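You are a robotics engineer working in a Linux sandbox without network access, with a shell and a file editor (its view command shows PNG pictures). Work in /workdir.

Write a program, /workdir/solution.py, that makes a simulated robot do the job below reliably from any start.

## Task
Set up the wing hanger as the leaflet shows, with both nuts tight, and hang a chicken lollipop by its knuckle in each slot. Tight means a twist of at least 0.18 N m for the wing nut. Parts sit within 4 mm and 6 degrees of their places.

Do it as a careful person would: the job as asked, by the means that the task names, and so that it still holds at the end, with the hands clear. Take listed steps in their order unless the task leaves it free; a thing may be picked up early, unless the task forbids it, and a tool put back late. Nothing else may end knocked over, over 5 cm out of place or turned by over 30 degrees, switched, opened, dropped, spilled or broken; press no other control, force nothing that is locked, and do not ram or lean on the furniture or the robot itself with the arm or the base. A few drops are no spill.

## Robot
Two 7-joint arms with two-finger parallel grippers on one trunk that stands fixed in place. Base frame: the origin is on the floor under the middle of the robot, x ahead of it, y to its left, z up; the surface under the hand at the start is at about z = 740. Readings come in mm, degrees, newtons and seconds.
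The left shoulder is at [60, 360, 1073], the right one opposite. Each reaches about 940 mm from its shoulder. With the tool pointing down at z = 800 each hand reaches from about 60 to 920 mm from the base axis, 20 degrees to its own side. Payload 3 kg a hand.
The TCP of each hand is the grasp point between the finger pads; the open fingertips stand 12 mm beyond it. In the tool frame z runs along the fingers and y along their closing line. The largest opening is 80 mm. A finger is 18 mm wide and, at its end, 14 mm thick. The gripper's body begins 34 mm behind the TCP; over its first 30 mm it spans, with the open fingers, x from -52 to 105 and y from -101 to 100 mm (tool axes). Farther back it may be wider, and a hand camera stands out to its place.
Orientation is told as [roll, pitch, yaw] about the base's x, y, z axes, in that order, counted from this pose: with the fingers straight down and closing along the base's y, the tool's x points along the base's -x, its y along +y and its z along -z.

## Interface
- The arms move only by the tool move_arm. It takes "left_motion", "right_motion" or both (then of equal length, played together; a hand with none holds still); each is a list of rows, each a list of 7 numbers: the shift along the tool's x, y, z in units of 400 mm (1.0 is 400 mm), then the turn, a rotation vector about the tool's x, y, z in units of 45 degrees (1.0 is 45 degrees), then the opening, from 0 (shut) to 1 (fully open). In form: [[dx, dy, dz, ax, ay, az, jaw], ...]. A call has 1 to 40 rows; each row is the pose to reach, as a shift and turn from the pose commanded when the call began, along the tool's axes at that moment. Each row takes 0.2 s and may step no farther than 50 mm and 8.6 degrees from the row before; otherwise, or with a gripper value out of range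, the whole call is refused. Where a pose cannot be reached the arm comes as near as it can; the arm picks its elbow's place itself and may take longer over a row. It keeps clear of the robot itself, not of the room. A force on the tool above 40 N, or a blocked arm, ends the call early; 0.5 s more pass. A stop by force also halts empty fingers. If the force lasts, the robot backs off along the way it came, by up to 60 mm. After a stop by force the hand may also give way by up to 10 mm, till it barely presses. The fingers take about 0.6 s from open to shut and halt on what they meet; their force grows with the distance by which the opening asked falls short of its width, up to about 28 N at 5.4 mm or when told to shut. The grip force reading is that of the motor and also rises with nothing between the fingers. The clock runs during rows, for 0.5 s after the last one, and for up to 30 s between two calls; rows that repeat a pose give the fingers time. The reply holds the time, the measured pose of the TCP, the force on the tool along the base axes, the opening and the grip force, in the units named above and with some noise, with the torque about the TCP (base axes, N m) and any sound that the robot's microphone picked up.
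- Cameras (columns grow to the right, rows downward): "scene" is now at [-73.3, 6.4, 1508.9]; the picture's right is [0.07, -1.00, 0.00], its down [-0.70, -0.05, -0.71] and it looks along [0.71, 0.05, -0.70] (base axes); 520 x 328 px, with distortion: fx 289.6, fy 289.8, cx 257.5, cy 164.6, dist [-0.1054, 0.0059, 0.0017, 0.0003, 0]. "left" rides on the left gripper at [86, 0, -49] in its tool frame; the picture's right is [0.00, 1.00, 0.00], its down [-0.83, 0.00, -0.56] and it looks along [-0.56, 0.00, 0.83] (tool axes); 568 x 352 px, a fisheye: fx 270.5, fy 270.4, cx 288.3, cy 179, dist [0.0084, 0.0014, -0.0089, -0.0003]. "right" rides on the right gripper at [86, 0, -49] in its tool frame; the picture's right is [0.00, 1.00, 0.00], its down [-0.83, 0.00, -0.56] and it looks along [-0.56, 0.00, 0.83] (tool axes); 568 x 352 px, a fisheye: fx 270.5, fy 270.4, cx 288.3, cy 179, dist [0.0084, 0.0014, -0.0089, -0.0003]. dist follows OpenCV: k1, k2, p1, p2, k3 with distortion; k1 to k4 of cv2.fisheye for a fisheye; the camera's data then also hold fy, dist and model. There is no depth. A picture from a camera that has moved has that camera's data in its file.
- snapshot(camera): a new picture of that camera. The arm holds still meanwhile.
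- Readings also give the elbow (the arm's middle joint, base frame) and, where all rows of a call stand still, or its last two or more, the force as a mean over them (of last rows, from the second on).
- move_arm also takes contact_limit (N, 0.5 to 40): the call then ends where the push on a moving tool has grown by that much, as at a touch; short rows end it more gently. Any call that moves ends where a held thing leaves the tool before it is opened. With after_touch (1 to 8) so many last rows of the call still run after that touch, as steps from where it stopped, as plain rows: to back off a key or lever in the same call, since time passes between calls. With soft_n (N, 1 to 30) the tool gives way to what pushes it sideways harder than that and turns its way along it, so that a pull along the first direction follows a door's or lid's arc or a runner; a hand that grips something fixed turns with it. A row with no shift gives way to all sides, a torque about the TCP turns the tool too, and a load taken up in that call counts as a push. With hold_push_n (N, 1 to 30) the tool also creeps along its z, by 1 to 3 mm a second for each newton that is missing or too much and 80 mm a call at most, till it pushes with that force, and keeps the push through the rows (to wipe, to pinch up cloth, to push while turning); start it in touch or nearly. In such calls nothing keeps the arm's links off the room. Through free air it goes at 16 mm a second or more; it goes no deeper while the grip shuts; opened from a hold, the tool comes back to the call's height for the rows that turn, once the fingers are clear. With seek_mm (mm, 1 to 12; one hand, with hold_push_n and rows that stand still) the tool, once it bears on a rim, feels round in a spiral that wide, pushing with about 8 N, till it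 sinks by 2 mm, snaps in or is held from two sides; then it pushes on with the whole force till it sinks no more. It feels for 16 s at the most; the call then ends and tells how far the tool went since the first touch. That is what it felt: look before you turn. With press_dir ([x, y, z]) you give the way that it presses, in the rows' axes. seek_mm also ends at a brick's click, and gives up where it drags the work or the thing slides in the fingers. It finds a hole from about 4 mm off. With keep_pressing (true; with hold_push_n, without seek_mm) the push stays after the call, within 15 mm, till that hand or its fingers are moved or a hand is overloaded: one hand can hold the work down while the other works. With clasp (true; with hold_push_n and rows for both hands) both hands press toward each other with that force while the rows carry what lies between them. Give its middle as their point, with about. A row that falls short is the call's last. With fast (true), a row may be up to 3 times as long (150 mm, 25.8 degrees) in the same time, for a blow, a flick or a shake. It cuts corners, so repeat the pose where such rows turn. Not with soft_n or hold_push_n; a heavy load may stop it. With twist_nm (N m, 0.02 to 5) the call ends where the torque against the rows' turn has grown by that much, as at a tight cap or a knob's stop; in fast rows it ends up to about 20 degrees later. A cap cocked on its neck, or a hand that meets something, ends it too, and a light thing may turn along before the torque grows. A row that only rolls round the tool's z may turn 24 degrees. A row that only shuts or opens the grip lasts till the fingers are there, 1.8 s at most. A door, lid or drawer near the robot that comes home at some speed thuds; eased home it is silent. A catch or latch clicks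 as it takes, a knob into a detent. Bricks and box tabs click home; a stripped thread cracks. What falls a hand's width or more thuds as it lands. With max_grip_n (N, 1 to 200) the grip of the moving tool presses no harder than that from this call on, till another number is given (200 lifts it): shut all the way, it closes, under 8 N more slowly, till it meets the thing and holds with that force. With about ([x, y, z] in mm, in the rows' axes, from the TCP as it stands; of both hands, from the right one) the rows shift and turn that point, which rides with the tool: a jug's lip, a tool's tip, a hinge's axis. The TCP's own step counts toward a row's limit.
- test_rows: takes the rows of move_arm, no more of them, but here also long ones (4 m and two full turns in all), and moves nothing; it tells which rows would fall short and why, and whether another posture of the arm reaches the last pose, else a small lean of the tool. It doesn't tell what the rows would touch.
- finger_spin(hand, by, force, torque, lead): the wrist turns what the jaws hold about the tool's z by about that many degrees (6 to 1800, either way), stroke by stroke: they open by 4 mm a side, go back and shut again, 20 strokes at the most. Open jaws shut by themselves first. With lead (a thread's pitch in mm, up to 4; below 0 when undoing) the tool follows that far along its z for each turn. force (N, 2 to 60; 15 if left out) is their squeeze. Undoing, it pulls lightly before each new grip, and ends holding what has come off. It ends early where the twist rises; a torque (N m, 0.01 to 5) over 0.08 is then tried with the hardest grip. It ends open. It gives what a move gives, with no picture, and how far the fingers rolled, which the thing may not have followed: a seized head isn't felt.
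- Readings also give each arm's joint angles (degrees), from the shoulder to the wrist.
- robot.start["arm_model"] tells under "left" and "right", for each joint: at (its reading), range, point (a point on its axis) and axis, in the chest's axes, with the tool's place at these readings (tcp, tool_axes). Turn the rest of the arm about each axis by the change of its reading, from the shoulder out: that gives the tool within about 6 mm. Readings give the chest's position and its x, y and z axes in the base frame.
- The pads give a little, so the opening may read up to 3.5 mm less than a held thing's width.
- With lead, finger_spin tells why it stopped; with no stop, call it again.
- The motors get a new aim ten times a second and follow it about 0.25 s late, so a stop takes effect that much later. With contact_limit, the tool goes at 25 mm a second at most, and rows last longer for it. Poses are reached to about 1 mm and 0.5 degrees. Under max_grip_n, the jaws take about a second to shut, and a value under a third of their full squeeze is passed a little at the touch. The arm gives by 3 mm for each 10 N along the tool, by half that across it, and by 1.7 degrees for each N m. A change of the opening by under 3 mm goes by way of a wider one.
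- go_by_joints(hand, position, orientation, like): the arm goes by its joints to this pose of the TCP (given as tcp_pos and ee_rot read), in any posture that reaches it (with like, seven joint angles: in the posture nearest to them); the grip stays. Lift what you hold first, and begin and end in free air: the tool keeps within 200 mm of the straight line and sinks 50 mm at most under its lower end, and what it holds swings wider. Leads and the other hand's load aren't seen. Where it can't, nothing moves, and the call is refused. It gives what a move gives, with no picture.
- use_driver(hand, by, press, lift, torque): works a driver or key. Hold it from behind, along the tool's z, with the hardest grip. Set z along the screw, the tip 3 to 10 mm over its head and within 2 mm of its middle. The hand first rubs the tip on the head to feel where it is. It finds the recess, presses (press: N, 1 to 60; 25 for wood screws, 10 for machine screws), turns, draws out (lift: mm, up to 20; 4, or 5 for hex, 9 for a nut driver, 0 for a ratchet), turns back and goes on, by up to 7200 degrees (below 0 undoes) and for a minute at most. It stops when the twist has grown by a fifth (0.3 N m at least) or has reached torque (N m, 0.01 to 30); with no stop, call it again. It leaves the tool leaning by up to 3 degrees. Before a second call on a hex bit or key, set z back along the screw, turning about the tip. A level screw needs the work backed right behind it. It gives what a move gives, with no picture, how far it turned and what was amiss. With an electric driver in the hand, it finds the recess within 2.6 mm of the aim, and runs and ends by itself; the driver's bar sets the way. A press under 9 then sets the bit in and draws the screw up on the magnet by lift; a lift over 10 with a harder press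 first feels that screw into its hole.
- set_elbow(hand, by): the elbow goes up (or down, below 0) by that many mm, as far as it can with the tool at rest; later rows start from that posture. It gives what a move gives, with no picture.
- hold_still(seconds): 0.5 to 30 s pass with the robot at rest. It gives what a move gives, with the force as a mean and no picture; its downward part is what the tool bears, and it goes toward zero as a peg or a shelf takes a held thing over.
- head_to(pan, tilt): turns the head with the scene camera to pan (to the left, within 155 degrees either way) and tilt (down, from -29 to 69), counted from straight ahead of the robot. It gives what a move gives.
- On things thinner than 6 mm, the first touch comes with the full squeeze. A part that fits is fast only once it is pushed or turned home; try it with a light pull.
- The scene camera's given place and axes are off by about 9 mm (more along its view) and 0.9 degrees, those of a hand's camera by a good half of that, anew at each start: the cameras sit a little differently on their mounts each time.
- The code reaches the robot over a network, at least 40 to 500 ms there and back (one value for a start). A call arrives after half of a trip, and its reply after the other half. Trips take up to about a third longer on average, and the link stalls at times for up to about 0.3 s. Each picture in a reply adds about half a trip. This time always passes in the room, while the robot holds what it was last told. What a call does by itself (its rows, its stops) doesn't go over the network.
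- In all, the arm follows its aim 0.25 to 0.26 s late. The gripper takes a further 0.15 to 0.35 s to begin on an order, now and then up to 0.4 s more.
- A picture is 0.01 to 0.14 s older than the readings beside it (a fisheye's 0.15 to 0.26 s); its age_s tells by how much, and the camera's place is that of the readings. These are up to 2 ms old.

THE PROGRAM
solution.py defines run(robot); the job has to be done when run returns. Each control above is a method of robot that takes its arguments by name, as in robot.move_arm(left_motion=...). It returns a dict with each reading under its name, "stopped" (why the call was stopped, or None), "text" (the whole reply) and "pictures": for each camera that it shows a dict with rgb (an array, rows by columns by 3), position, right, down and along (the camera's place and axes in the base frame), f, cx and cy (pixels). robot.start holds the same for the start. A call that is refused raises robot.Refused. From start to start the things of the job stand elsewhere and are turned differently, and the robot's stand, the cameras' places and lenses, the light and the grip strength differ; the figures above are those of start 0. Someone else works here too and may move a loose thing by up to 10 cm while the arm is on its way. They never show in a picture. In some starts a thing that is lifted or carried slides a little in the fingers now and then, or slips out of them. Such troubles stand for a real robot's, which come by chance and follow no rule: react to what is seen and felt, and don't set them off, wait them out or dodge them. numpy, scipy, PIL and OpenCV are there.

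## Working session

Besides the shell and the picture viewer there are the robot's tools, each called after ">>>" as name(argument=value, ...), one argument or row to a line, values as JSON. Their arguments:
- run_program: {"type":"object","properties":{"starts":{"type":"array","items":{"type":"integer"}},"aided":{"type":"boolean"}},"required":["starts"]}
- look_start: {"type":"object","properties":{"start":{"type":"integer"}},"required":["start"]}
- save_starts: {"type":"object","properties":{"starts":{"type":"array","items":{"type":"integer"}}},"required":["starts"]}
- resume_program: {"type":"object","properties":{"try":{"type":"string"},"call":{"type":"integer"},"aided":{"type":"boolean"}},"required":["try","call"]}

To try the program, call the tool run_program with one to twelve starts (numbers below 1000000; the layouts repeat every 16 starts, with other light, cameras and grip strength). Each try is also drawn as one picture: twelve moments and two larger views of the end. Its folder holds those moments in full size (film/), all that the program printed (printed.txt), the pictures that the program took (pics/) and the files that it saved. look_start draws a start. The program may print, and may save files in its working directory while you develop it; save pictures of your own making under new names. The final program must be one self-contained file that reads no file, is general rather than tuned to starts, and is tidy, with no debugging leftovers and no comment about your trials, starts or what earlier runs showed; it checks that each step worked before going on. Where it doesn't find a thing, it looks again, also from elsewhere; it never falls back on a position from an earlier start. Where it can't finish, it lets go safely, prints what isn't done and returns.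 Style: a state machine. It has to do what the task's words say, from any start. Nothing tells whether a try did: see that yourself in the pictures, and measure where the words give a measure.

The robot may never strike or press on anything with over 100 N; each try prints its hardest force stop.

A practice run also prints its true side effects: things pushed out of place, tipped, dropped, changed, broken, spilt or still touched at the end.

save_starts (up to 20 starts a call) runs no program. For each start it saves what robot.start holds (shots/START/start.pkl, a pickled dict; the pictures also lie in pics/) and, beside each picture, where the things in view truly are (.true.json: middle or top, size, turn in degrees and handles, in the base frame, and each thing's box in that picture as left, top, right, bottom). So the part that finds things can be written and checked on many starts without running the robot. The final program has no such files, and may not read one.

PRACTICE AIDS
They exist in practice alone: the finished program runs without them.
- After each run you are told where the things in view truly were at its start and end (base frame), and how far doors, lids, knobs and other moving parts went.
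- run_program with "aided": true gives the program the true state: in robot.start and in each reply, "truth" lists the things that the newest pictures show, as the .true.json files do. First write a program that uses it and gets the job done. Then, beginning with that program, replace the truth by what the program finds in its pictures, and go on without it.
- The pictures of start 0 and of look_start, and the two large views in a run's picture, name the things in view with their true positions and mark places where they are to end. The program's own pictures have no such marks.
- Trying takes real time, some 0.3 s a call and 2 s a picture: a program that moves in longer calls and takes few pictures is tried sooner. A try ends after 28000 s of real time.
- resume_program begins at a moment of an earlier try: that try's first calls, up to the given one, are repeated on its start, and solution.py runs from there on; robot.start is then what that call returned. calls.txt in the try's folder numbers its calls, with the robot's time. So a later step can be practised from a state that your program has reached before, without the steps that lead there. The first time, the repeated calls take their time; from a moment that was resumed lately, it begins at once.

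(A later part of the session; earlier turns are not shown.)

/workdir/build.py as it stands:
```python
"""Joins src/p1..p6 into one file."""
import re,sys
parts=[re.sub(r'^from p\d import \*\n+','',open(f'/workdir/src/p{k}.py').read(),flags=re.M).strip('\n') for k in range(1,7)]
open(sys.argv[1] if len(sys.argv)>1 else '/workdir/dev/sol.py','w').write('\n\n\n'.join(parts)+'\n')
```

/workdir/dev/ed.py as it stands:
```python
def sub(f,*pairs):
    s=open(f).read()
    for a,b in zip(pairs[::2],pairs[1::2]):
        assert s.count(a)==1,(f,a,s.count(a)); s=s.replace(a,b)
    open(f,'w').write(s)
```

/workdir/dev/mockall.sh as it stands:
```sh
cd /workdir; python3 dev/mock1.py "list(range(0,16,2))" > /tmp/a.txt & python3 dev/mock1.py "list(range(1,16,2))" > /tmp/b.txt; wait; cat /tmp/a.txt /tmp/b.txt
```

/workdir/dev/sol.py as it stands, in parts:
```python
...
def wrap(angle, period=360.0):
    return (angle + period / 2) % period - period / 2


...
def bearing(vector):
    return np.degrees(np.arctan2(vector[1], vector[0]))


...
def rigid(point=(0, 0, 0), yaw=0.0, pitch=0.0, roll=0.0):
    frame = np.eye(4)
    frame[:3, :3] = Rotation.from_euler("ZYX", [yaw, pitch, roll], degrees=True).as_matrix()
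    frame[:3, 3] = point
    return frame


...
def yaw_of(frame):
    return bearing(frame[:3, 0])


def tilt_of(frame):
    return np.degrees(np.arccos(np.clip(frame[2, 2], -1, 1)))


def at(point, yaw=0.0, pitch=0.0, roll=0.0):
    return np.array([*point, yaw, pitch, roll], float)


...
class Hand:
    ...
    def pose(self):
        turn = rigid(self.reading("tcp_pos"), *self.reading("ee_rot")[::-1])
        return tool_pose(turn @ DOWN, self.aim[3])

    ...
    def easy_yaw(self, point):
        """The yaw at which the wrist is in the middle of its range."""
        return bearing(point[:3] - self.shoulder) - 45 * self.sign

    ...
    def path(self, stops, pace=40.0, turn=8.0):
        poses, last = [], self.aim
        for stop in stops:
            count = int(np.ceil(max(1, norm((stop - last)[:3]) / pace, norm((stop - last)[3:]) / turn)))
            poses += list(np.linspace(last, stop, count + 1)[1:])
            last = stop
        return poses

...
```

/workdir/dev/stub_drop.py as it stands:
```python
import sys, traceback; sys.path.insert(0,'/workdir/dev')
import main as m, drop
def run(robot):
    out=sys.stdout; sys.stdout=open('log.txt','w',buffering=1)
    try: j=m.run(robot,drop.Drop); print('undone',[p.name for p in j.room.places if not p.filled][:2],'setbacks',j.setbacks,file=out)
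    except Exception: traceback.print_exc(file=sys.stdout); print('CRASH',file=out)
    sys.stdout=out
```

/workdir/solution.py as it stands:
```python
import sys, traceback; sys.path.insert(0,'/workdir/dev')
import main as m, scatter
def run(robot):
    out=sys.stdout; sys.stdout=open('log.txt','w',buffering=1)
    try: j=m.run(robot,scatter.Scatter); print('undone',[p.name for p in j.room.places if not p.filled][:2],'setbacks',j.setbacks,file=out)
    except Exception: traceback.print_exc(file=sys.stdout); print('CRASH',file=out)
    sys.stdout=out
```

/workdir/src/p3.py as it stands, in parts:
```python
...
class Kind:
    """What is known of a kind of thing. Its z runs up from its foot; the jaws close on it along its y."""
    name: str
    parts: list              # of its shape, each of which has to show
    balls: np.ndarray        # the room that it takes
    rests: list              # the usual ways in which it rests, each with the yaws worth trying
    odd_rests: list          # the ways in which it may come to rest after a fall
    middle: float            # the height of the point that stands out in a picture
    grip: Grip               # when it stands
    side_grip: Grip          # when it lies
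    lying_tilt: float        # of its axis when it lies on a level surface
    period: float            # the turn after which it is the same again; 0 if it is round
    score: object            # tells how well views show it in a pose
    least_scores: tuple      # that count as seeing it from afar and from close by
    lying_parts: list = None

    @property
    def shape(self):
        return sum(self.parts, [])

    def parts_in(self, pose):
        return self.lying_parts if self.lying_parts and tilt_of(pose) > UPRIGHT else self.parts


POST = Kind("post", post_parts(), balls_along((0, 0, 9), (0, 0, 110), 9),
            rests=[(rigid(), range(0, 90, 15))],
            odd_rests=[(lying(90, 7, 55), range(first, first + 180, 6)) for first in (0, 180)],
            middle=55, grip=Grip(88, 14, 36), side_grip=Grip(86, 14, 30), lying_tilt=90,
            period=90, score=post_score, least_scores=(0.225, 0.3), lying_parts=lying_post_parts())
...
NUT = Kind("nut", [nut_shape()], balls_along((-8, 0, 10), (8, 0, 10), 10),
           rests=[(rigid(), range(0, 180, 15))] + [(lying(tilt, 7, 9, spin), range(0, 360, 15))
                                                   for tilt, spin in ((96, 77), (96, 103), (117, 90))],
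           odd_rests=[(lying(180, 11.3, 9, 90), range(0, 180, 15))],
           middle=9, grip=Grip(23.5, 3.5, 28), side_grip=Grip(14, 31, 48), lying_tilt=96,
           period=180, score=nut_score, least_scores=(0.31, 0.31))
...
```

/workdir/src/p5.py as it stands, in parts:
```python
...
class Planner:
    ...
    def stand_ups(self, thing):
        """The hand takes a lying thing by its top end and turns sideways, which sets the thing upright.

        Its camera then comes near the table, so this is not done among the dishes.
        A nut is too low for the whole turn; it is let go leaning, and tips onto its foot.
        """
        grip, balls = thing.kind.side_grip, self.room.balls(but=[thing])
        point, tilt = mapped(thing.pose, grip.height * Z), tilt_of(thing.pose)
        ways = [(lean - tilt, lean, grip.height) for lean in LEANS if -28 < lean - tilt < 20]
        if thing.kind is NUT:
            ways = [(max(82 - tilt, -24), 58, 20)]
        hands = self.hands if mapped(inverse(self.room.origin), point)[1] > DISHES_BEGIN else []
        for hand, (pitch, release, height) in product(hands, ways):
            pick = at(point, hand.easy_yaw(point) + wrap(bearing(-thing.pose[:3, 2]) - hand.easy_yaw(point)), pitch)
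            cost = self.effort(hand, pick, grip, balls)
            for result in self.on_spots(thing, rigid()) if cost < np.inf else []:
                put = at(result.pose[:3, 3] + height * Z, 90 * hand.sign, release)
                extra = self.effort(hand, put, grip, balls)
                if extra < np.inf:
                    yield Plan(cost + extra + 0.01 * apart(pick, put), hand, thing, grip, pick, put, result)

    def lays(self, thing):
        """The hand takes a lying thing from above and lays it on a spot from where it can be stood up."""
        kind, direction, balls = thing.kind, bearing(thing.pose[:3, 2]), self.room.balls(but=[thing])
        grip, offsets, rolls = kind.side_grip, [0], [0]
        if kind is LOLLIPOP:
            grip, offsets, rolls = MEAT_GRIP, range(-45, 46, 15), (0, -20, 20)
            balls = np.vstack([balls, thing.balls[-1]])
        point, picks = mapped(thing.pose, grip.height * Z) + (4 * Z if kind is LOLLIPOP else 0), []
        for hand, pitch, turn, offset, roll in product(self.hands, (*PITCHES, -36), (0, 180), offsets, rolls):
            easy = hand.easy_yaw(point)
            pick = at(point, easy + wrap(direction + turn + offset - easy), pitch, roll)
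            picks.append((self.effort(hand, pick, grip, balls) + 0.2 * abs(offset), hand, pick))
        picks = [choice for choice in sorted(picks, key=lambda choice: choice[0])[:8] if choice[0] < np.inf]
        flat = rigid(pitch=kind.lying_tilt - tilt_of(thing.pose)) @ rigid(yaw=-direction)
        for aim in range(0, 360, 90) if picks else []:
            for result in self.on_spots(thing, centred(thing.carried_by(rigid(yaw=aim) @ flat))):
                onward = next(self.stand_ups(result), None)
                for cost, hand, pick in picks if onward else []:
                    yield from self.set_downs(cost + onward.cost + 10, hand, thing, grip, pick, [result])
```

```bash
cd /workdir; cat dev/main.py; cat dev/mock1.py; python3 build.py; time bash dev/mockall.sh
```

```text
"""Dev-only: runs the job with logging against the truth (the job itself never reads it)."""
import sys,time; sys.path[:0]=['/workdir/dev']
import sol; from sol import *
from rec import Rec
NM={'post':('hanger post',58.5),'rail':('slotted rail',11),'nut':('wing nut',10),'lollipop':('chicken lollipop',42)}
def f1(x): return '['+' '.join('%.1f'%v for v in np.ravel(x))+']'
class Logged(Job):
    def __init__(s,robot):
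        super().__init__(robot); robot.job=s; s.all={}
        for st in State:
            if st is not State.DONE: setattr(s,st.name.lower(),s.wrap(st.name.lower()))
    def wrap(s,n):
        f=getattr(s,n)
        def g():
            s.robot.tag=n+' '+s.place.name
            if n not in('choose',): print('%.0fs [%d] %s'%(s.robot.last['time'],s.robot.calls,n.upper()),s.place.name if n in('examine','search') else '',s.desc() if n=='pick' else '')
            s.before(n); r=f(); s.after(n); return r
        return g
    def before(s,n): pass
    def desc(s):
        p=s.plan; return '%s %s %s > %s cost %.0f'%(p.hand.side,'' if not p.result else 'relay' if p.thing.upright else 'stand' if p.result.upright else 'lay',f1(p.pick),f1(p.put),p.cost)
    def true(s,kind,pose,T=None):
        nm,h=NM[kind.name]; c=mapped(pose,h*Z); T=[t for t in (s.robot.truth if T is None else T) if t['name']==nm]
        if not T: return None,None
        t=min(T,key=lambda t:norm(c-t['centre'])); return t,c-t['centre']
    def err(s,th):
        t,e=s.true(th.kind,th.pose)
        if t is None: return ''
        return 'err %s'%f1(e)+(' dyaw %.1f'%wrap(yaw_of(th.pose)-t['yaw'],th.kind.period) if th.kind.period and th.upright else '')+(' tilt %d/%d'%(tilt_of(th.pose),t['tilt']) if t['tilt']>1 or tilt_of(th.pose)>2 else '')
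    def after(s,n):
        r=s.room
        if n=='calibrate': print('  pan',f1(r.pan[:3,3]),'%.2f'%yaw_of(r.pan),[f1(h.mount) for h in s.hands],'leaflet',len(r.leaflet))
        if n=='survey':
            for k in FIRST_LOOKS: print('  ',k.name,[(int(t.middle[0]-r.pan[0,3]),int(t.middle[1]-r.pan[1,3]),round(float(t.score),2))+(() if t.upright else ('L%d'%bearing(t.pose[:3,2]),)) for t in r.things(k)])
        if n=='examine': print('   score %.2f'%s.examined.score,s.err(s.examined))
        if n=='tighten': print('   twist %.2f'%s.place.twist)
def run(robot,cls=Logged):
    robot=Rec(robot); j=cls(robot); r=j.room; a0,h0,s0=r.at_place,r.hanger_in,sol.slide_in_hand
    def at_place(place,views):
        th=a0(place,views); k=place.kind; seat=r.seat(place); sh=[KNUCKLE] if k is LOLLIPOP else k.shape; t,e=j.true(k,seat)
        print('   at',k.name,'NO' if th is None else 'like %.2f miss %s'%(likeness(sh,views,th.pose)[0],f1(th.pose[:3,3]-seat[:3,3])),'' if t is None else 'true %s tilt %d'%(f1(-e),t['tilt'])); return th
    def hanger_in(views,kind):
        p=h0(views,kind); T=[t for t in robot.truth if t['name'] in('drip pan','slotted rail') and abs(t['centre'][0]-p[0,3])<40]
        print('   hanger',len(views),'kept' if p is r.pan else 'moved '+f1((p-r.pan)[:2,3]),'%.1f'%yaw_of(p),' '.join('%s err %s'%(t['name'][-4:],f1(p[:2,3]-t['centre'][:2])) for t in T)); return p
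    def slide_in_hand(L,view):
        m=s0(L,view); t,e=j.true(L.kind,view.tool@L.pose); c=mapped(L.pose,NM[L.kind.name][1]*Z)
        print('   in hand:','' if m[0,3]==0 else 'SLID %s ry %.1f'%(f1(mapped(m,c)-c),Rotation.from_matrix(m[:3,:3]).as_rotvec(degrees=True)[1]),'' if t is None else 'true %s tilt %d'%(f1(-e@view.tool[:3,:3]),t['tilt'])); return m
    r.at_place,r.hanger_in,sol.slide_in_hand=at_place,hanger_in,slide_in_hand
    try: j.run()
    finally: sol.slide_in_hand=s0
    print('END %.0fs'%robot.last['time'],'calls',robot.calls,'pics',robot.n,'setbacks',j.setbacks); return j
"""Logic test: kinematic robot, perception replaced by truth."""
import sys,pickle,json,glob,time; sys.path[:0]=['/workdir/dev']
import sol,kin; from sol import *
ARM={h:kin.Arm(h) for h in('left','right')}
np.set_printoptions(precision=0,suppress=True,linewidth=200)
K={'hanger post':(POST,58.5),'slotted rail':(RAIL,11),'wing nut':(NUT,10),'chicken lollipop':(LOLLIPOP,42)}
class World:
    class Refused(Exception): pass
    def __init__(s,k,spin=0,drop=None):
        s.start=pickle.load(open(f'/workdir/shots/{k}/start.pkl','rb')); s.r=dict(s.start); A={}; s.drop=drop; s.lifts=0
        for f in glob.glob(f'/workdir/shots/{k}/pics/*.true.json'):
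            d=json.load(open(f))
            for t in (d if isinstance(d,list) else d.get('things',d)): A[tuple(t['centre'])]=t
        s.things=[]; s.pan=rigid(np.mean([t['centre'] for t in A.values() if 'post' in t['name']],0)+[10,-215,-58])
        for t in A.values():
            if t['name'] in K:
                kind,h=K[t['name']]; p=rigid(t['centre'],t['yaw']+(spin-90 if t['tilt']>20 else 0),t['tilt'] if t['tilt']>20 else 0)@rigid((0,0,-h)); s.things.append(Thing(kind,p,1))
        s.held={}; s.notes=[]; s.pics=s.calls=0; s.strokes=0; s.tq=0; s.minc=99; s.ey=(0,); s.lo=999; s.q={h:np.array(s.r[h+'_joint angles']) for h in ARM}; s.lim=(999,); s.gbj=[]
    def go_by_joints(s,hand,position,orientation,like):
        F=tool_frame(at(position,*orientation[::-1])); A=ARM[hand]; q=A.step(np.array(like),F); q0=s.q[hand]; s.calls+=1
        s.gbj.append((s.calls,int(max(norm(A.fk(x)[0][:3,3]-F[:3,3]) for x in np.linspace(q0,q,7))),int(position[2]))); s.q[hand]=q; s.r=dict(s.r); s.r[hand+'_joint angles']=list(q); s.r['time']+=2; return s.r
    def head_to(s,**k): return s.r
    def snapshot(s,camera): s.pics+=1; return {'pictures':{camera:None}}
    def move_arm(s,**k):
        h='left' if 'left_motion' in k else 'right'; rows=np.array(k[h+'_motion']); assert 1<=len(rows)<=40; H=[x for x in s.job.hands if x.side==h][0]; s.calls+=1
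        F=tool_frame(at(s.r[h+'_tcp_pos'],*s.r[h+'_ee_rot'][::-1])); L=F; stop=None; s.r=dict(s.r); yaw=H.aim[3]; jaw=rows[-1,6]*80; held=s.held.get(h)
        for r in rows:
            G=F@nudge(np.r_[r[:3]*400,r[3:6]*45]); D=inverse(L)@G; L=G; s.r['time']+=.2
            rv=Rotation.from_matrix(D[:3,:3]).as_rotvec(degrees=True); assert norm(D[:3,3])<=50 and (norm(rv)<=8.6 or norm(rv[:2])<.01 and norm(rv)<=24),(D,rv)
            p=tool_pose(G,yaw); yaw=p[3]
            s.q[h]=ARM[h].step(ARM[h].step(s.q[h],G@nudge(np.r_[-D[:3,3]/2,-rv/2]),n=1),G,n=1); P=ARM[h].fk(s.q[h])[1]; s.r[h+'_joint angles']=list(s.q[h]); s.r[h+'_elbow']=list(P[3])
            m=np.minimum(s.q[h]-ARM[h].R[:,0],ARM[h].R[:,1]-s.q[h]); s.lim=min(s.lim,(int(m.min()),h[0],int(m.argmin())+1,s.calls))
            if h=='left': s.ey=max(s.ey,(int(P[3,1]),int(P[4,1]-s.pan[1,3]),s.calls,str(p))); s.lo=min(s.lo,int(P[3,1]))
            if H.slack(p)<0 or abs(H.winding(p))>158: s.notes.append('REACH %s %s %d %d'%(h,p,H.slack(p),H.winding(p)))
            if held: held[0].pose=G@held[1]
            if held and s.drop==s.lifts and p[2]>900:
                s.drop=None; t=held[0]; rest=(t.kind.odd_rests if t.kind is POST else t.kind.rests)[-1][0]; t.pose=rigid((s.pan[0,3]-130,p[1],750),77)@rest; held=None; s.held[h]=None; s.r[h+'_finger_gap']=0; stop='the held thing left the tool'; break
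            o=[t.balls for t in s.things if not(held and t is held[0]) and not (s.job.plan and apart(t.middle,p)<70 and t.kind is s.job.plan.thing.kind and min(norm(t.balls[:,:3]-p[:3],axis=1))<25 or apart(t.middle,p)<10)]
            c=clearance(np.vstack(o),p,max(jaw,s.r[h+'_finger_gap'] if held else 0),tips=p[2]<850)
            if c<0: s.notes.append('HIT %s %s %d'%(h,p,c))
            if 'contact_limit' in k and D[2,3]!=0 and G[2,3]<F[2,3]-1:
                if held:
                    t=held[0]; q=t.pose[:3,3]-s.pan[:3,3]; floor={POST:4,RAIL:104,NUT:114,LOLLIPOP:40}[t.kind] if abs(q[0])<35 and abs(q[1])<130 else None
                    if (q[2]<=floor if floor else t.bottom<=750): stop='touch'; break
            if 'twist_nm' in k and s.strokes>12: stop='twist'; break
        s.r[h+'_ft_torque']=[0,0,0]
        if 'twist_nm' in k and held: s.strokes+=1; held[0].pose[2,3]=max(858,held[0].pose[2,3]-.5); held[1]=inverse(G)@held[0].pose; s.tq=.1
        elif held and s.strokes>12: s.tq+=.025; s.r[h+'_ft_torque']=[0,0,s.tq]
        if jaw==0 and not held and not stop and H.jaw>0:
            t=min(s.things,key=lambda t:min(norm(t.balls[:,:3]-p[:3],axis=1)-t.balls[:,3])); ok=min(norm(t.balls[:,:3]-p[:3],axis=1)-t.balls[:,3])<9
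            if ok: s.held[h]=[t,inverse(G)@t.pose]
            if p[2]<860: s.strokes=0; s.lifts+=1
            s.r[h+'_finger_gap']=s.job.plan.grip.width*ok
        elif jaw>0:
            s.r[h+'_finger_gap']=jaw
            if held:
                t=held[0]; s.held[h]=None
                if 20<tilt_of(t.pose)<65: t.pose=rigid((*t.middle[:2],750),33)
        s.r[h+'_tcp_pos']=list(p[:3]); s.r[h+'_ee_rot']=list(p[3:][::-1]); s.r['text']=''; s.r['stopped']=stop; s.r['time']+=.9; return s.r
def go(k,spin=0,drop=None,verbose=False):
    w=World(k,spin,drop)
    class V:
        def __init__(s,pic,mount=None,pose=None,gap=0): s.tool=None if pose is None else tool_frame(pose)
    sol.View=V; sol.find_pan=lambda *a:w.pan; sol.find_leaflet=lambda *a:w.pan@rigid((150,0,-10),10)
    sol.fit=lambda shape,views,pose,spread,*a,**k:(pose,np.zeros(len(spread))); sol.likeness=lambda *a:np.ones(1)
    sol.detect=lambda kind,views,c,span,taken,floors,hints:[Thing(t.kind,t.pose.copy(),1) for t in w.things if t.kind is kind and np.abs(t.middle-c)[:2].max()<span and t.bottom<765 and (norm(taken[:,:3]-t.middle,axis=1)>taken[:,3]+3).all()]
    sol.Room.at_place=lambda r,pl,views:next((Thing(t.kind,r.seat(pl)) for t in w.things if t.kind is pl.kind and norm(t.pose[:3,3]-r.seat(pl)[:3,3])<8),None)
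    log=[]
    class J(Job):
        def pick(s):
            p=s.plan; log.append('%s%s%s(%d,%d>%d,%d)'%(p.hand.side[0].upper(),p.thing.kind.name[0],'' if not p.result else '~relay' if p.thing.upright else '~stand' if p.result.upright else '~lay',*p.pick[3:5],*p.put[3:5])); return super().pick()
        def search(s): log.append('SEARCH'); return super().search()
    t0=time.time(); w.job=J(w); out=sys.stdout; import io; sys.stdout=io.StringIO()
    try: w.job.run()
    finally: txt=sys.stdout.getvalue(); sys.stdout=out
    print(k,spin,w.pan[:2,3],'%ds %d calls %d pics cpu %d'%(w.r['time'],w.calls,w.pics,time.time()-t0),' '.join(l for l in log if verbose or '~' in l or 'S' in l),'' if txt.startswith('The hanger') else txt[:300],w.notes[:3] or '',len(w.notes) or '','\n     elbow',w.lo,w.ey,'wall-elbow',int(w.pan[1,3]+600-w.ey[0]),'limit',w.lim,'gbj',len(w.gbj),sorted(w.gbj,key=lambda g:-g[1])[:2])
if __name__=='__main__':
    for k in eval(sys.argv[1]): go(*(k if isinstance(k,tuple) else (k,)),verbose=len(sys.argv)>2)Traceback (most recent call last):
  File "/workdir/dev/mock1.py", line 78, in <module>
    for k in eval(sys.argv[1]): go(*(k if isinstance(k,tuple) else (k,)),verbose=len(sys.argv)>2)
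                                ~~^^^^^^^^^^^^^^^^^^^^^^^^^^^^^^^^^^^^^^^^^^^^^^^^^^^^^^^^^^^^^^^
  File "/workdir/dev/mock1.py", line 74, in go
    try: w.job.run()
         ~~~~~~~~~^^
  File "/workdir/dev/sol.py", line 1253, in run
    state = getattr(self, state.name.lower())()
  File "/workdir/dev/sol.py", line 1285, in survey
    self.scan(kind, self.room.point(*zone))
    ~~~~~~~~~^^^^^^^^^^^^^^^^^^^^^^^^^^^^^^
  File "/workdir/dev/sol.py", line 1615, in scan
    return room.find(kind, views, centre, 170, close=False)
           ~~~~~~~~~^^^^^^^^^^^^^^^^^^^^^^^^^^^^^^^^^^^^^^^
  File "/workdir/dev/sol.py", line 962, in find
    found += detect(kind, groups, views, on_board, span, taken, self.floors, close)
             ~~~~~~^^^^^^^^^^^^^^^^^^^^^^^^^^^^^^^^^^^^^^^^^^^^^^^^^^^^^^^^^^^^^^^^
TypeError: go.<locals>.<lambda>() takes 7 positional arguments but 8 were given
Traceback (most recent call last):
  File "/workdir/dev/mock1.py", line 78, in <module>
    for k in eval(sys.argv[1]): go(*(k if isinstance(k,tuple) else (k,)),verbose=len(sys.argv)>2)
                                ~~^^^^^^^^^^^^^^^^^^^^^^^^^^^^^^^^^^^^^^^^^^^^^^^^^^^^^^^^^^^^^^^
  File "/workdir/dev/mock1.py", line 74, in go
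    try: w.job.run()
         ~~~~~~~~~^^
  File "/workdir/dev/sol.py", line 1253, in run
    state = getattr(self, state.name.lower())()
  File "/workdir/dev/sol.py", line 1285, in survey
    self.scan(kind, self.room.point(*zone))
    ~~~~~~~~~^^^^^^^^^^^^^^^^^^^^^^^^^^^^^^
  File "/workdir/dev/sol.py", line 1615, in scan
    return room.find(kind, views, centre, 170, close=False)
           ~~~~~~~~~^^^^^^^^^^^^^^^^^^^^^^^^^^^^^^^^^^^^^^^
  File "/workdir/dev/sol.py", line 962, in find
    found += detect(kind, groups, views, on_board, span, taken, self.floors, close)
             ~~~~~~^^^^^^^^^^^^^^^^^^^^^^^^^^^^^^^^^^^^^^^^^^^^^^^^^^^^^^^^^^^^^^^^
TypeError: go.<locals>.<lambda>() takes 7 positional arguments but 8 were given

real	0m5.811s
user	0m7.125s
sys	0m0.441s
```

```bash
cd /workdir; cat dev/ed.py; cat > /tmp/e.py <<'EOF'
import sys; sys.path.insert(0,'/workdir/dev')
from ed import sub
sub('/workdir/src/p3.py','''    @property
    def shape(self):
        return sum(self.kind.parts_in(self.pose), [])
''','''    @property
    def direction(self):
        """The bearing from a lying thing's foot to its top; for a nut on its head, across the wings."""
        return bearing(self.pose[:3, 2]) if tilt_of(self.pose) < 150 else yaw_of(self.pose) + 90

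    @property
    def shape(self):
        return sum(self.kind.parts_in(self.pose), [])
''')
sub('/workdir/src/p5.py','''            pick = at(point, hand.easy_yaw(point) + wrap(bearing(-thing.pose[:3, 2]) - hand.easy_yaw(point)), pitch)
''','''            pick = at(point, hand.easy_yaw(point) + wrap(thing.direction + 180 - hand.easy_yaw(point)), pitch)
''','''kind, direction, balls = thing.kind, bearing(thing.pose[:3, 2]), self''','''kind, direction, balls = thing.kind, thing.direction, self''',
'''rigid(pitch=kind.lying_tilt - tilt_of(thing.pose)) @''','''rigid(pitch=max(kind.lying_tilt - tilt_of(thing.pose), -35)) @''')
sub('/workdir/dev/mock1.py','lambda kind,views,c,span,taken,floors,hints:','lambda kind,groups,views,c,span,taken,floors,close:','(t.kind.odd_rests if t.kind is POST else t.kind.rests)[-1][0]','(t.kind.odd_rests if t.kind in(POST,NUT) else t.kind.rests)[-1][0]')
EOF
python3 /tmp/e.py; python3 build.py; time bash dev/mockall.sh
```

```text
def sub(f,*pairs):
    s=open(f).read()
    for a,b in zip(pairs[::2],pairs[1::2]):
        assert s.count(a)==1,(f,a,s.count(a)); s=s.replace(a,b)
    open(f,'w').write(s)
0 0 [730.  60.] 951s 516 calls 119 pics cpu 61 Ln~relay(31,0>0,0) Ln~stand(-90,-14>90,58)    
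     elbow 119 (436, 409, 245, '[615. 463. 746. -91. -14.   0.]') wall-elbow 224 limit (8, 'l', 4, 4) gbj 19 [(17, 2, 915), (35, 2, 915)]
2 0 [680. -40.] 1100s 593 calls 125 pics cpu 50 Rl~lay(54,0>0,0) Rl~stand(0,-21>-90,77) Rl~lay(22,-36>-30,-35) Rl~stand(0,-21>-90,77)    
     elbow 114 (398, 421, 53, '[ 485.  375. 1040.    0.    0.   -0.]') wall-elbow 162 limit (-10, 'r', 7, 528) gbj 55 [(524, 3, 919), (525, 3, 919)]
4 0 [730. -90.] 962s 521 calls 119 pics cpu 43 Rl~lay(85,0>0,0) Rl~stand(0,-22>-90,77)    
     elbow 160 (382, 467, 107, '[ 380.  375. 1040.    0.    0.    0.]') wall-elbow 128 limit (8, 'l', 4, 5) gbj 30 [(17, 2, 915), (36, 2, 915)]
6 0 [680. -40.] 923s 499 calls 116 pics cpu 48 Ln~relay(-20,0>0,0)    
     elbow 121 (398, 421, 52, '[ 485.  375. 1040.    0.    0.   -0.]') wall-elbow 162 limit (7, 'l', 4, 235) gbj 27 [(17, 2, 915), (35, 2, 915)]
8 0 [680.  60.] 875s 475 calls 113 pics cpu 28     
     elbow 115 (391, 320, 53, '[ 485.  375. 1040.    0.    0.   -0.]') wall-elbow 269 limit (8, 'l', 4, 5) gbj 23 [(17, 2, 915), (36, 2, 915)]
10 0 [580.  60.] 972s 525 calls 119 pics cpu 40 Rl~lay(47,0>90,0) Ll~stand(-89,-22>90,77)    
     elbow 126 (394, 320, 359, '[ 485.  375. 1040.    0.    0.    0.]') wall-elbow 266 limit (2, 'l', 4, 215) gbj 39 [(20, 2, 915), (56, 1, 1040)]
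12 0 [580.  10.] 979s 529 calls 119 pics cpu 45 Rl~lay(-68,0>0,0) Rl~stand(0,-22>-90,77)    
     elbow 163 (397, 371, 53, '[ 485.  375. 1040.    0.    0.   -0.]') wall-elbow 213 limit (-5, 'l', 4, 218) gbj 42 [(480, 2, 890), (19, 1, 915)]
14 0 [680.  10.] 1046s 562 calls 122 pics cpu 52 Rn~stand(179,-14>-90,58) Rl~lay(18,-12>105,-11) Ll~stand(-90,-22>90,77)  ['REACH right [411. 184. 868.  30.  26.   0.] 0 -45', 'REACH right [428. 210. 868.  28.  26.   0.] 0 -47'] 2 
     elbow 158 (392, 370, 208, '[ 485.  375. 1040.    0.    0.    0.]') wall-elbow 218 limit (6, 'r', 4, 211) gbj 38 [(17, 2, 915), (35, 2, 915)]
1 0 [580.  10.] 898s 486 calls 113 pics cpu 47     
     elbow 113 (397, 371, 52, '[ 485.  375. 1040.    0.    0.   -0.]') wall-elbow 213 limit (-1, 'l', 4, 132) gbj 33 [(19, 1, 915), (37, 1, 915)]
3 0 [730.  10.] 893s 482 calls 113 pics cpu 43     
     elbow 121 (390, 369, 129, '[ 485.  375. 1040.    0.    0.    0.]') wall-elbow 220 limit (8, 'l', 4, 6) gbj 21 [(18, 2, 915), (36, 2, 915)]
5 0 [580.  60.] 969s 524 calls 119 pics cpu 44 Rl~lay(98,0>0,0) Rl~stand(0,-22>-90,77)    
     elbow 118 (389, 319, 54, '[ 485.  375. 1040.    0.    0.   -0.]') wall-elbow 271 limit (7, 'r', 4, 447) gbj 36 [(19, 2, 915), (55, 1, 1040)]
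7 0 [730.  10.] 925s 500 calls 116 pics cpu 51 Ln~relay(-69,0>0,0)    
     elbow 133 (388, 369, 145, '[ 485.  375. 1040.   -0.    0.    0.]') wall-elbow 222 limit (8, 'l', 4, 5) gbj 22 [(17, 2, 915), (35, 2, 915)]
9 0 [630.  10.] 926s 501 calls 116 pics cpu 41 Ln~stand(-90,-14>90,58)    
     elbow 146 (400, 372, 52, '[ 485.  375. 1040.    0.    0.   -0.]') wall-elbow 210 limit (3, 'l', 4, 129) gbj 29 [(17, 2, 915), (35, 2, 915)]
11 0 [730.  60.] 925s 502 calls 116 pics cpu 38 Ln~relay(-44,0>0,0)    
     elbow 127 (390, 319, 146, '[ 485.  375. 1040.   -0.    0.    0.]') wall-elbow 270 limit (8, 'l', 4, 6) gbj 25 [(19, 2, 915), (38, 2, 915)]
13 0 [730. -40.] 984s 532 calls 119 pics cpu 43 Rl~lay(70,0>0,0) Rl~stand(0,-22>-90,77)    
     elbow 120 (393, 420, 54, '[ 485.  375. 1040.    0.    0.   -0.]') wall-elbow 167 limit (8, 'l', 4, 5) gbj 30 [(17, 2, 915), (37, 2, 915)]
15 0 [680. 110.] 1007s 544 calls 122 pics cpu 46 Ln~stand(-95,-14>90,58) Rl~lay(26,-24>15,-24) Rl~stand(0,-22>-90,77)    
     elbow 133 (452, 396, 228, '[544. 510. 746. -96. -14.   0.]') wall-elbow 258 limit (8, 'l', 4, 5) gbj 32 [(19, 2, 915), (39, 2, 915)]
real	6m11.905s
user	11m54.669s
sys	0m0.388s
```

```bash
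cd /workdir; python3 build.py /workdir/solution.py
```

```text
(no output)
```

>>> run_program(
  starts=[73,64],
)

```text
start 73: the program ran to its end; ended at 1288 s after 747 calls; force stops 0; side effects: none; picture: runs/029_start73/film.png
truly, at the start (base frame, mm): hanger post middle [585.0, 225.0, 808.0], turned -90.0 degrees; hanger post middle [655.0, 225.0, 808.0], turned -90.0 degrees; slotted rail middle [447.0, 72.0, 761.0], turned -75.0 degrees; chicken lollipop middle [470.0, -300.0, 796.0], turned -90.0 degrees; chicken lollipop middle [527.0, -303.0, 796.0], turned 35.0 degrees; chicken lollipop middle [604.0, -300.0, 796.0], turned -90.0 degrees; chicken lollipop middle [662.0, -281.0, 796.0], turned 147.0 degrees; chicken lollipop middle [440.0, -170.0, 792.0], turned -23.0 degrees; chicken lollipop middle [522.0, -154.0, 792.0], turned -41.0 degrees; chicken lollipop middle [604.0, -230.0, 796.0], turned -90.0 degrees; chicken lollipop middle [729.0, -248.0, 792.0], turned -108.0 degrees; wing nut middle [395.0, 268.0, 750.0], turned -89.0 degrees; wing nut middle [470.0, 414.0, 747.0], turned 180.0 degrees; steel dish middle [570.0, -265.0, 756.0], turned -90.0 degrees; yellow prep board middle [570.0, 10.0, 755.0], turned -90.0 degrees; drip pan middle [630.0, 10.0, 766.0], turned -90.0 degrees
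truly, at the end (base frame, mm): hanger post middle [631.0, -115.0, 812.0], turned -93.0 degrees; hanger post middle [630.0, 134.0, 812.0], turned -92.0 degrees; slotted rail middle [630.0, 10.0, 865.0], turned -90.0 degrees; chicken lollipop middle [604.0, 80.0, 832.0], turned -83.0 degrees; chicken lollipop middle [604.0, 34.0, 832.0], turned 35.0 degrees; chicken lollipop middle [656.0, -60.0, 832.0], turned -90.0 degrees; chicken lollipop middle [657.0, 78.0, 832.0], turned 147.0 degrees; chicken lollipop middle [604.0, -13.0, 832.0], turned -6.0 degrees; chicken lollipop middle [657.0, 32.0, 832.0], turned -61.0 degrees; chicken lollipop middle [659.0, -13.0, 832.0], turned -135.0 degrees; chicken lollipop middle [604.0, -59.0, 832.0], turned -108.0 degrees; wing nut middle [631.0, -115.0, 868.0], turned -63.0 degrees; wing nut middle [630.0, 134.0, 868.0], turned -41.0 degrees; steel dish middle [570.0, -265.0, 756.0], turned -90.0 degrees
the left wing nut: the left arm stopped: stopped in row 6 (left hand): the held thing left the tool; the commanded pose is now the measured one
the lollipop in far slot 1: the left arm stopped: stopped in row 5 (left hand): the held thing left the tool; the commanded pose is now the measured one
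the lollipop in near slot 3: the lollipop slipped out
The hanger is set up and every slot holds a lollipop.

start 64: the program ran to its end; ended at 1357 s after 742 calls; force stops 0; side effects: none; picture: runs/029_start64/film.png
truly, at the start (base frame, mm): hanger post middle [685.0, 275.0, 808.0], turned -90.0 degrees; hanger post middle [755.0, 275.0, 808.0], turned -90.0 degrees; slotted rail middle [580.0, 100.0, 761.0], turned -90.0 degrees; chicken lollipop middle [603.0, -252.0, 796.0], turned 78.0 degrees; chicken lollipop middle [629.0, -311.0, 792.0], turned 30.0 degrees; chicken lollipop middle [704.0, -250.0, 796.0], turned -90.0 degrees; chicken lollipop middle [735.0, -349.0, 782.0], turned -114.0 degrees; chicken lollipop middle [584.0, -121.0, 792.0], turned -141.0 degrees; chicken lollipop middle [637.0, -180.0, 796.0], turned -90.0 degrees; chicken lollipop middle [704.0, -180.0, 796.0], turned -90.0 degrees; chicken lollipop middle [775.0, -227.0, 796.0], turned -87.0 degrees; wing nut middle [542.0, 283.0, 760.0], turned -149.0 degrees; wing nut middle [615.0, 459.0, 747.0], turned 179.0 degrees; steel dish middle [670.0, -215.0, 756.0], turned -90.0 degrees; brown drumette middle [820.0, -388.0, 758.0], turned -176.0 degrees; yellow drumette middle [820.0, -449.0, 759.0], turned -2.0 degrees
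truly, at the end (base frame, mm): hanger post middle [730.0, -65.0, 812.0], turned -93.0 degrees; hanger post middle [730.0, 185.0, 812.0], turned -93.0 degrees; slotted rail middle [730.0, 61.0, 865.0], turned -90.0 degrees; chicken lollipop middle [756.0, 38.0, 832.0], turned 93.0 degrees; chicken lollipop middle [704.0, -8.0, 832.0], turned 31.0 degrees; chicken lollipop middle [703.0, 84.0, 832.0], turned -89.0 degrees; chicken lollipop middle [704.0, 39.0, 832.0], turned -111.0 degrees; chicken lollipop middle [757.0, 131.0, 832.0], turned -141.0 degrees; chicken lollipop middle [758.0, 85.0, 832.0], turned -67.0 degrees; chicken lollipop middle [702.0, 130.0, 832.0], turned -125.0 degrees; chicken lollipop middle [757.0, -8.0, 832.0], turned -88.0 degrees; wing nut middle [730.0, -65.0, 868.0], turned -172.0 degrees; wing nut middle [730.0, 185.0, 868.0], turned 144.0 degrees
the right wing nut: the nut slipped out
the left wing nut: the fingers missed the nut
the left wing nut: the left arm stopped: stopped in row 7 (left hand): the held thing left the tool; the commanded pose is now the measured one
The hanger is set up and every slot holds a lollipop.
```

View /workdir/runs/029_start73/film.png

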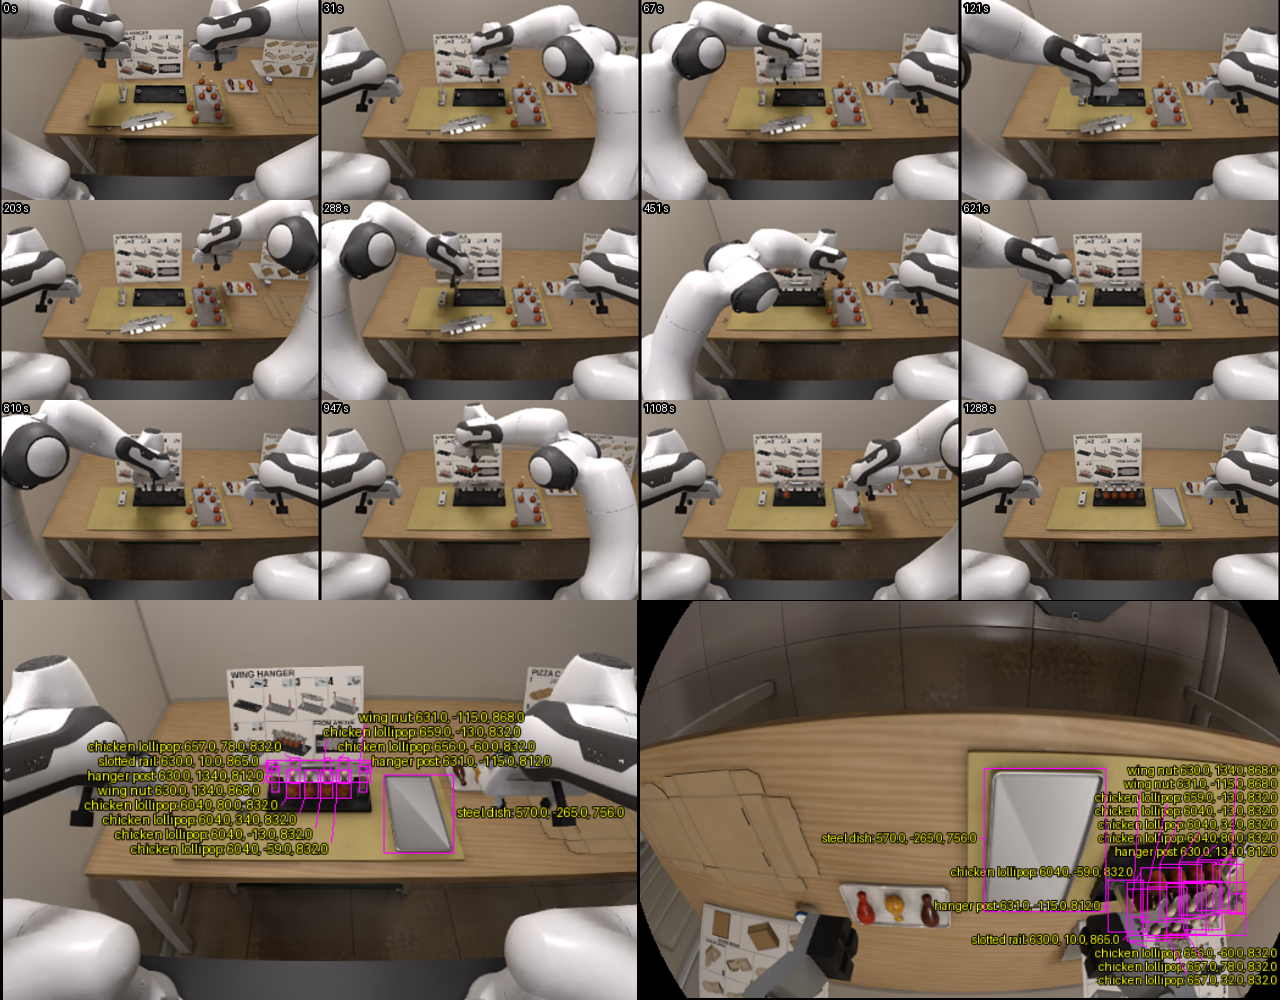

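```bash
cd /workdir; ls runs/029_start73 | head; head -c 600 runs/029_start73/calls.txt; cp solution.py /workdir/dev/fallback_029.py; cat dev/rec.py dev/jt.sh
```

```text
calls.txt
film
film.png
pics
printed.txt
solution.py
1 1.5 s move_arm
2 2.8 s move_arm
3 5.0 s move_arm
4 6.9 s move_arm
5 9.2 s move_arm
6 10.4 s head_to
7 12.2 s move_arm
8 12.4 s snapshot
9 16.0 s move_arm
10 17.1 s go_by_joints
11 19.2 s move_arm
12 19.4 s snapshot
13 21.7 s move_arm
14 21.9 s snapshot
15 23.8 s move_arm
16 25.7 s move_arm
17 25.9 s snapshot
18 27.7 s move_arm
19 29.8 s move_arm
20 30.0 s snapshot
21 31.2 s go_by_joints
22 33.5 s move_arm
23 33.7 s snapshot
24 35.0 s go_by_joints
25 37.1 s move_arm
26 37.3 s snapshot
27 38.7 s go_by_joints
28 40.0 s go_by_joints
29 41.6 s move_arm
30 43.5 s move_arm
31 43.7 s snapshot
32 46."""Dev-only: records pictures with truth, logs calls."""
import pickle, numpy as np
np.set_printoptions(precision=1,suppress=True,linewidth=200)
class Rec:
    def __init__(s,robot,save=True):
        s._r=robot; s.jf=open('joints.txt','w',buffering=1); s.start=robot.start; s.Refused=robot.Refused; s.f=None; s.tag=''; s.job=None; s.n=0; s.calls=0; s.truth=robot.start.get('truth') or []; s.last=robot.start
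    def __getattr__(s,name):
        f=getattr(s._r,name)
        def g(**k):
            try: r=f(**k); s.calls+=1
            except s.Refused as e: print('   REFUSED',name,e); raise
            if name=='test_rows': return r
            if 'time' in r: s.last=r
            if name=='snapshot':
                cam=k['camera']; d=dict(r['pictures'][cam]); T=r.get('truth') or []
                if isinstance(T,dict): T=T.get('things',T)
                s.truth=T; d.update(tag=s.tag,cam=cam,truth=T,call=s.calls,time=s.last['time'])
                if cam!='scene':
                    H=[h for h in s.job.hands if h.side==cam][0]; d.update(pose=H.pose,gap=H.gap,mount=H.mount.copy())
                if s.n%50==0: s.f=open('shots%02d.pkl'%(s.n//50),'wb')
                pickle.dump(d,s.f); s.f.flush()
                s.n+=1
            elif name in('move_arm','go_by_joints'):
                h=k.get('hand') or ('left' if 'left_motion' in k else 'right')
                print(s.calls,s.tag.split()[0] if name=='move_arm' else 'GBJ%.1f'%r['time'],h[0],*r[h+'_tcp_pos'],*r[h+'_ee_rot'][::-1],'G',r[h+'_finger_gap'],r[h+'_finger_force'],'E',*r[h+'_elbow'],'J',*r[h+'_joint angles'],file=s.jf)
                known=('hardest','stops so far','time','left_','right_','chest','head pan','left joints','right joints')
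                ex=[l for l in r['text'].split('\n') if l and not l.startswith(known)]
                ex=[e.replace('the force on the tool changed by as much as was asked','TOUCH').replace('the commanded pose','cmd')[:200 if 'stopped in' not in e else 60] for e in ex]
                if ex: print(f"   [{s.calls}] {r['time']:.0f}s",h[0],r[h+'_tcp_pos'],r[h+'_ee_rot'],'F',r[h+'_ft_force'],'T',r[h+'_ft_torque'],'gap',r[h+'_finger_gap'],'Ey',r[h+'_elbow'][1],'>>',ex)
            return r
        return g
def shots(path):
    import glob; o=[]
    for p in sorted(glob.glob(path+'/shots*.pkl')):
        with open(p,'rb') as f:
            while True:
                try: o.append(pickle.load(f))
                except Exception: break
    return o
awk '{printf "%s %s %s  %.1f %.1f %.1f  %.1f %.1f %.1f  G %.1f %.0f E %d %d %d J %d %d %d %d %d %d %d\n",$1,$2,$3,$4,$5,$6,$7,$8,$9,$11,$12,$14,$15,$16,$18,$19,$20,$21,$22,$23,$24}' $1/joints.txt
```

```bash
cd /workdir; echo '{"until":3,"drop":[0,1,2],"most":9,"skip_nuts":false,"mid":0.25}' > dev/drop.json; cp dev/stub_drop.py solution.py
```

```text
(no output)
```

>>> run_program(
  starts=[1,3,8],
  aided=true,
)

```text
start 1: the program ran to its end; ended at 499 s after 273 calls; force stops 0; side effects: none; picture: runs/030_start1/film.png
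truly, at the start (base frame, mm): hanger post middle [535.0, 225.0, 808.0], turned -90.0 degrees; hanger post middle [605.0, 225.0, 808.0], turned -90.0 degrees; slotted rail middle [394.0, 15.0, 761.0], turned -97.0 degrees; chicken lollipop middle [465.0, -393.0, 782.0], turned -35.0 degrees; chicken lollipop middle [485.0, -317.0, 796.0], turned -55.0 degrees; chicken lollipop middle [554.0, -300.0, 796.0], turned -90.0 degrees; chicken lollipop middle [623.0, -319.0, 796.0], turned 67.0 degrees; chicken lollipop middle [438.0, -235.0, 796.0], turned -74.0 degrees; chicken lollipop middle [496.0, -210.0, 796.0], turned 170.0 degrees; chicken lollipop middle [548.0, -245.0, 796.0], turned -87.0 degrees; chicken lollipop middle [569.0, -171.0, 792.0], turned -2.0 degrees; wing nut middle [361.0, 237.0, 760.0], turned -61.0 degrees; wing nut middle [381.0, 292.0, 760.0], turned -83.0 degrees; drip pan middle [580.0, 10.0, 766.0], turned -90.0 degrees; steel dish middle [520.0, -265.0, 756.0], turned -90.0 degrees; yellow prep board middle [520.0, 10.0, 755.0], turned -90.0 degrees
truly, at the end (base frame, mm): hanger post middle [580.0, -115.0, 812.0], turned -90.0 degrees; hanger post middle [581.0, 135.0, 812.0], turned -90.0 degrees; slotted rail middle [581.0, 10.0, 865.0], turned -90.0 degrees; chicken lollipop middle [465.0, -393.0, 782.0], turned -35.0 degrees; chicken lollipop middle [485.0, -317.0, 796.0], turned -55.0 degrees; chicken lollipop middle [554.0, -300.0, 796.0], turned -90.0 degrees; chicken lollipop middle [623.0, -319.0, 796.0], turned 67.0 degrees; chicken lollipop middle [438.0, -235.0, 796.0], turned -74.0 degrees; chicken lollipop middle [496.0, -210.0, 796.0], turned 170.0 degrees; chicken lollipop middle [548.0, -245.0, 796.0], turned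 -87.0 degrees; chicken lollipop middle [569.0, -171.0, 792.0], turned -2.0 degrees; wing nut middle [361.0, 237.0, 760.0], turned -61.0 degrees; wing nut middle [381.0, 292.0, 760.0], turned -83.0 degrees; steel dish middle [520.0, -265.0, 756.0], turned -90.0 degrees; yellow drumette middle [670.0, -499.0, 759.0], turned -2.0 degrees; brown drumette middle [670.0, -438.0, 758.0], turned -176.0 degrees
undone ['the right wing nut', 'the left wing nut'] setbacks 4

start 3: the program ran to its end; ended at 448 s after 257 calls; force stops 0; side effects: none; picture: runs/030_start3/film.png
truly, at the start (base frame, mm): hanger post middle [685.0, 225.0, 808.0], turned -90.0 degrees; hanger post middle [755.0, 225.0, 808.0], turned -90.0 degrees; slotted rail middle [580.0, 50.0, 761.0], turned -90.0 degrees; chicken lollipop middle [574.0, -362.0, 792.0], turned -45.0 degrees; chicken lollipop middle [637.0, -300.0, 796.0], turned -90.0 degrees; chicken lollipop middle [715.0, -358.0, 792.0], turned -138.0 degrees; chicken lollipop middle [787.0, -361.0, 792.0], turned -78.0 degrees; chicken lollipop middle [569.0, -230.0, 796.0], turned -90.0 degrees; chicken lollipop middle [599.0, -156.0, 792.0], turned 171.0 degrees; chicken lollipop middle [684.0, -220.0, 796.0], turned 149.0 degrees; chicken lollipop middle [760.0, -272.0, 796.0], turned 150.0 degrees; wing nut middle [536.0, 263.0, 760.0], turned 1.0 degrees; wing nut middle [494.0, 287.0, 750.0], turned -84.0 degrees; yellow prep board middle [670.0, 10.0, 755.0], turned -90.0 degrees; steel dish middle [670.0, -265.0, 756.0], turned -90.0 degrees; drip pan middle [730.0, 10.0, 766.0], turned -90.0 degrees
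truly, at the end (base frame, mm): hanger post middle [730.0, -115.0, 812.0], turned -89.0 degrees; hanger post middle [730.0, 135.0, 812.0], turned 0.0 degrees; slotted rail middle [730.0, 11.0, 865.0], turned -89.0 degrees; chicken lollipop middle [574.0, -362.0, 792.0], turned -45.0 degrees; chicken lollipop middle [637.0, -300.0, 796.0], turned -90.0 degrees; chicken lollipop middle [715.0, -358.0, 792.0], turned -138.0 degrees; chicken lollipop middle [787.0, -361.0, 792.0], turned -78.0 degrees; chicken lollipop middle [569.0, -230.0, 796.0], turned -90.0 degrees; chicken lollipop middle [599.0, -156.0, 792.0], turned 171.0 degrees; chicken lollipop middle [684.0, -220.0, 796.0], turned 149.0 degrees; chicken lollipop middle [760.0, -272.0, 796.0], turned 150.0 degrees; wing nut middle [536.0, 263.0, 760.0], turned 1.0 degrees; wing nut middle [494.0, 287.0, 750.0], turned -84.0 degrees; steel dish middle [670.0, -265.0, 756.0], turned -90.0 degrees
undone ['the right wing nut', 'the left wing nut'] setbacks 3

start 8: the program ran to its end; ended at 450 s after 252 calls; force stops 0; side effects: none; picture: runs/030_start8/film.png
truly, at the start (base frame, mm): hanger post middle [635.0, 275.0, 808.0], turned -90.0 degrees; hanger post middle [705.0, 275.0, 808.0], turned -90.0 degrees; slotted rail middle [530.0, 100.0, 761.0], turned -90.0 degrees; chicken lollipop middle [440.0, -234.0, 782.0], turned -1.0 degrees; chicken lollipop middle [587.0, -250.0, 796.0], turned -90.0 degrees; chicken lollipop middle [654.0, -250.0, 796.0], turned -90.0 degrees; chicken lollipop middle [734.0, -333.0, 788.0], turned -77.0 degrees; chicken lollipop middle [503.0, -206.0, 796.0], turned -179.0 degrees; chicken lollipop middle [587.0, -120.0, 792.0],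 turned 101.0 degrees; chicken lollipop middle [654.0, -180.0, 796.0], turned -90.0 degrees; chicken lollipop middle [721.0, -180.0, 796.0], turned -90.0 degrees; wing nut middle [424.0, 278.0, 750.0], turned 81.0 degrees; wing nut middle [570.0, 381.0, 760.0], turned -168.0 degrees; steel dish middle [620.0, -215.0, 756.0], turned -90.0 degrees; yellow prep board middle [620.0, 60.0, 755.0], turned -90.0 degrees; drip pan middle [680.0, 60.0, 766.0], turned -90.0 degrees
truly, at the end (base frame, mm): hanger post middle [680.0, 185.0, 812.0], turned 0.0 degrees; hanger post middle [680.0, -65.0, 812.0], turned -90.0 degrees; slotted rail middle [680.0, 61.0, 865.0], turned -90.0 degrees; chicken lollipop middle [440.0, -234.0, 782.0], turned -1.0 degrees; chicken lollipop middle [587.0, -250.0, 796.0], turned -90.0 degrees; chicken lollipop middle [654.0, -250.0, 796.0], turned -90.0 degrees; chicken lollipop middle [734.0, -333.0, 788.0], turned -78.0 degrees; chicken lollipop middle [503.0, -206.0, 796.0], turned -179.0 degrees; chicken lollipop middle [587.0, -120.0, 792.0], turned 101.0 degrees; chicken lollipop middle [654.0, -180.0, 796.0], turned -90.0 degrees; chicken lollipop middle [721.0, -180.0, 796.0], turned -90.0 degrees; wing nut middle [424.0, 278.0, 750.0], turned 81.0 degrees; wing nut middle [570.0, 381.0, 760.0], turned -168.0 degrees; steel dish middle [620.0, -215.0, 756.0], turned -90.0 degrees
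undone ['the right wing nut', 'the left wing nut'] setbacks 3
```

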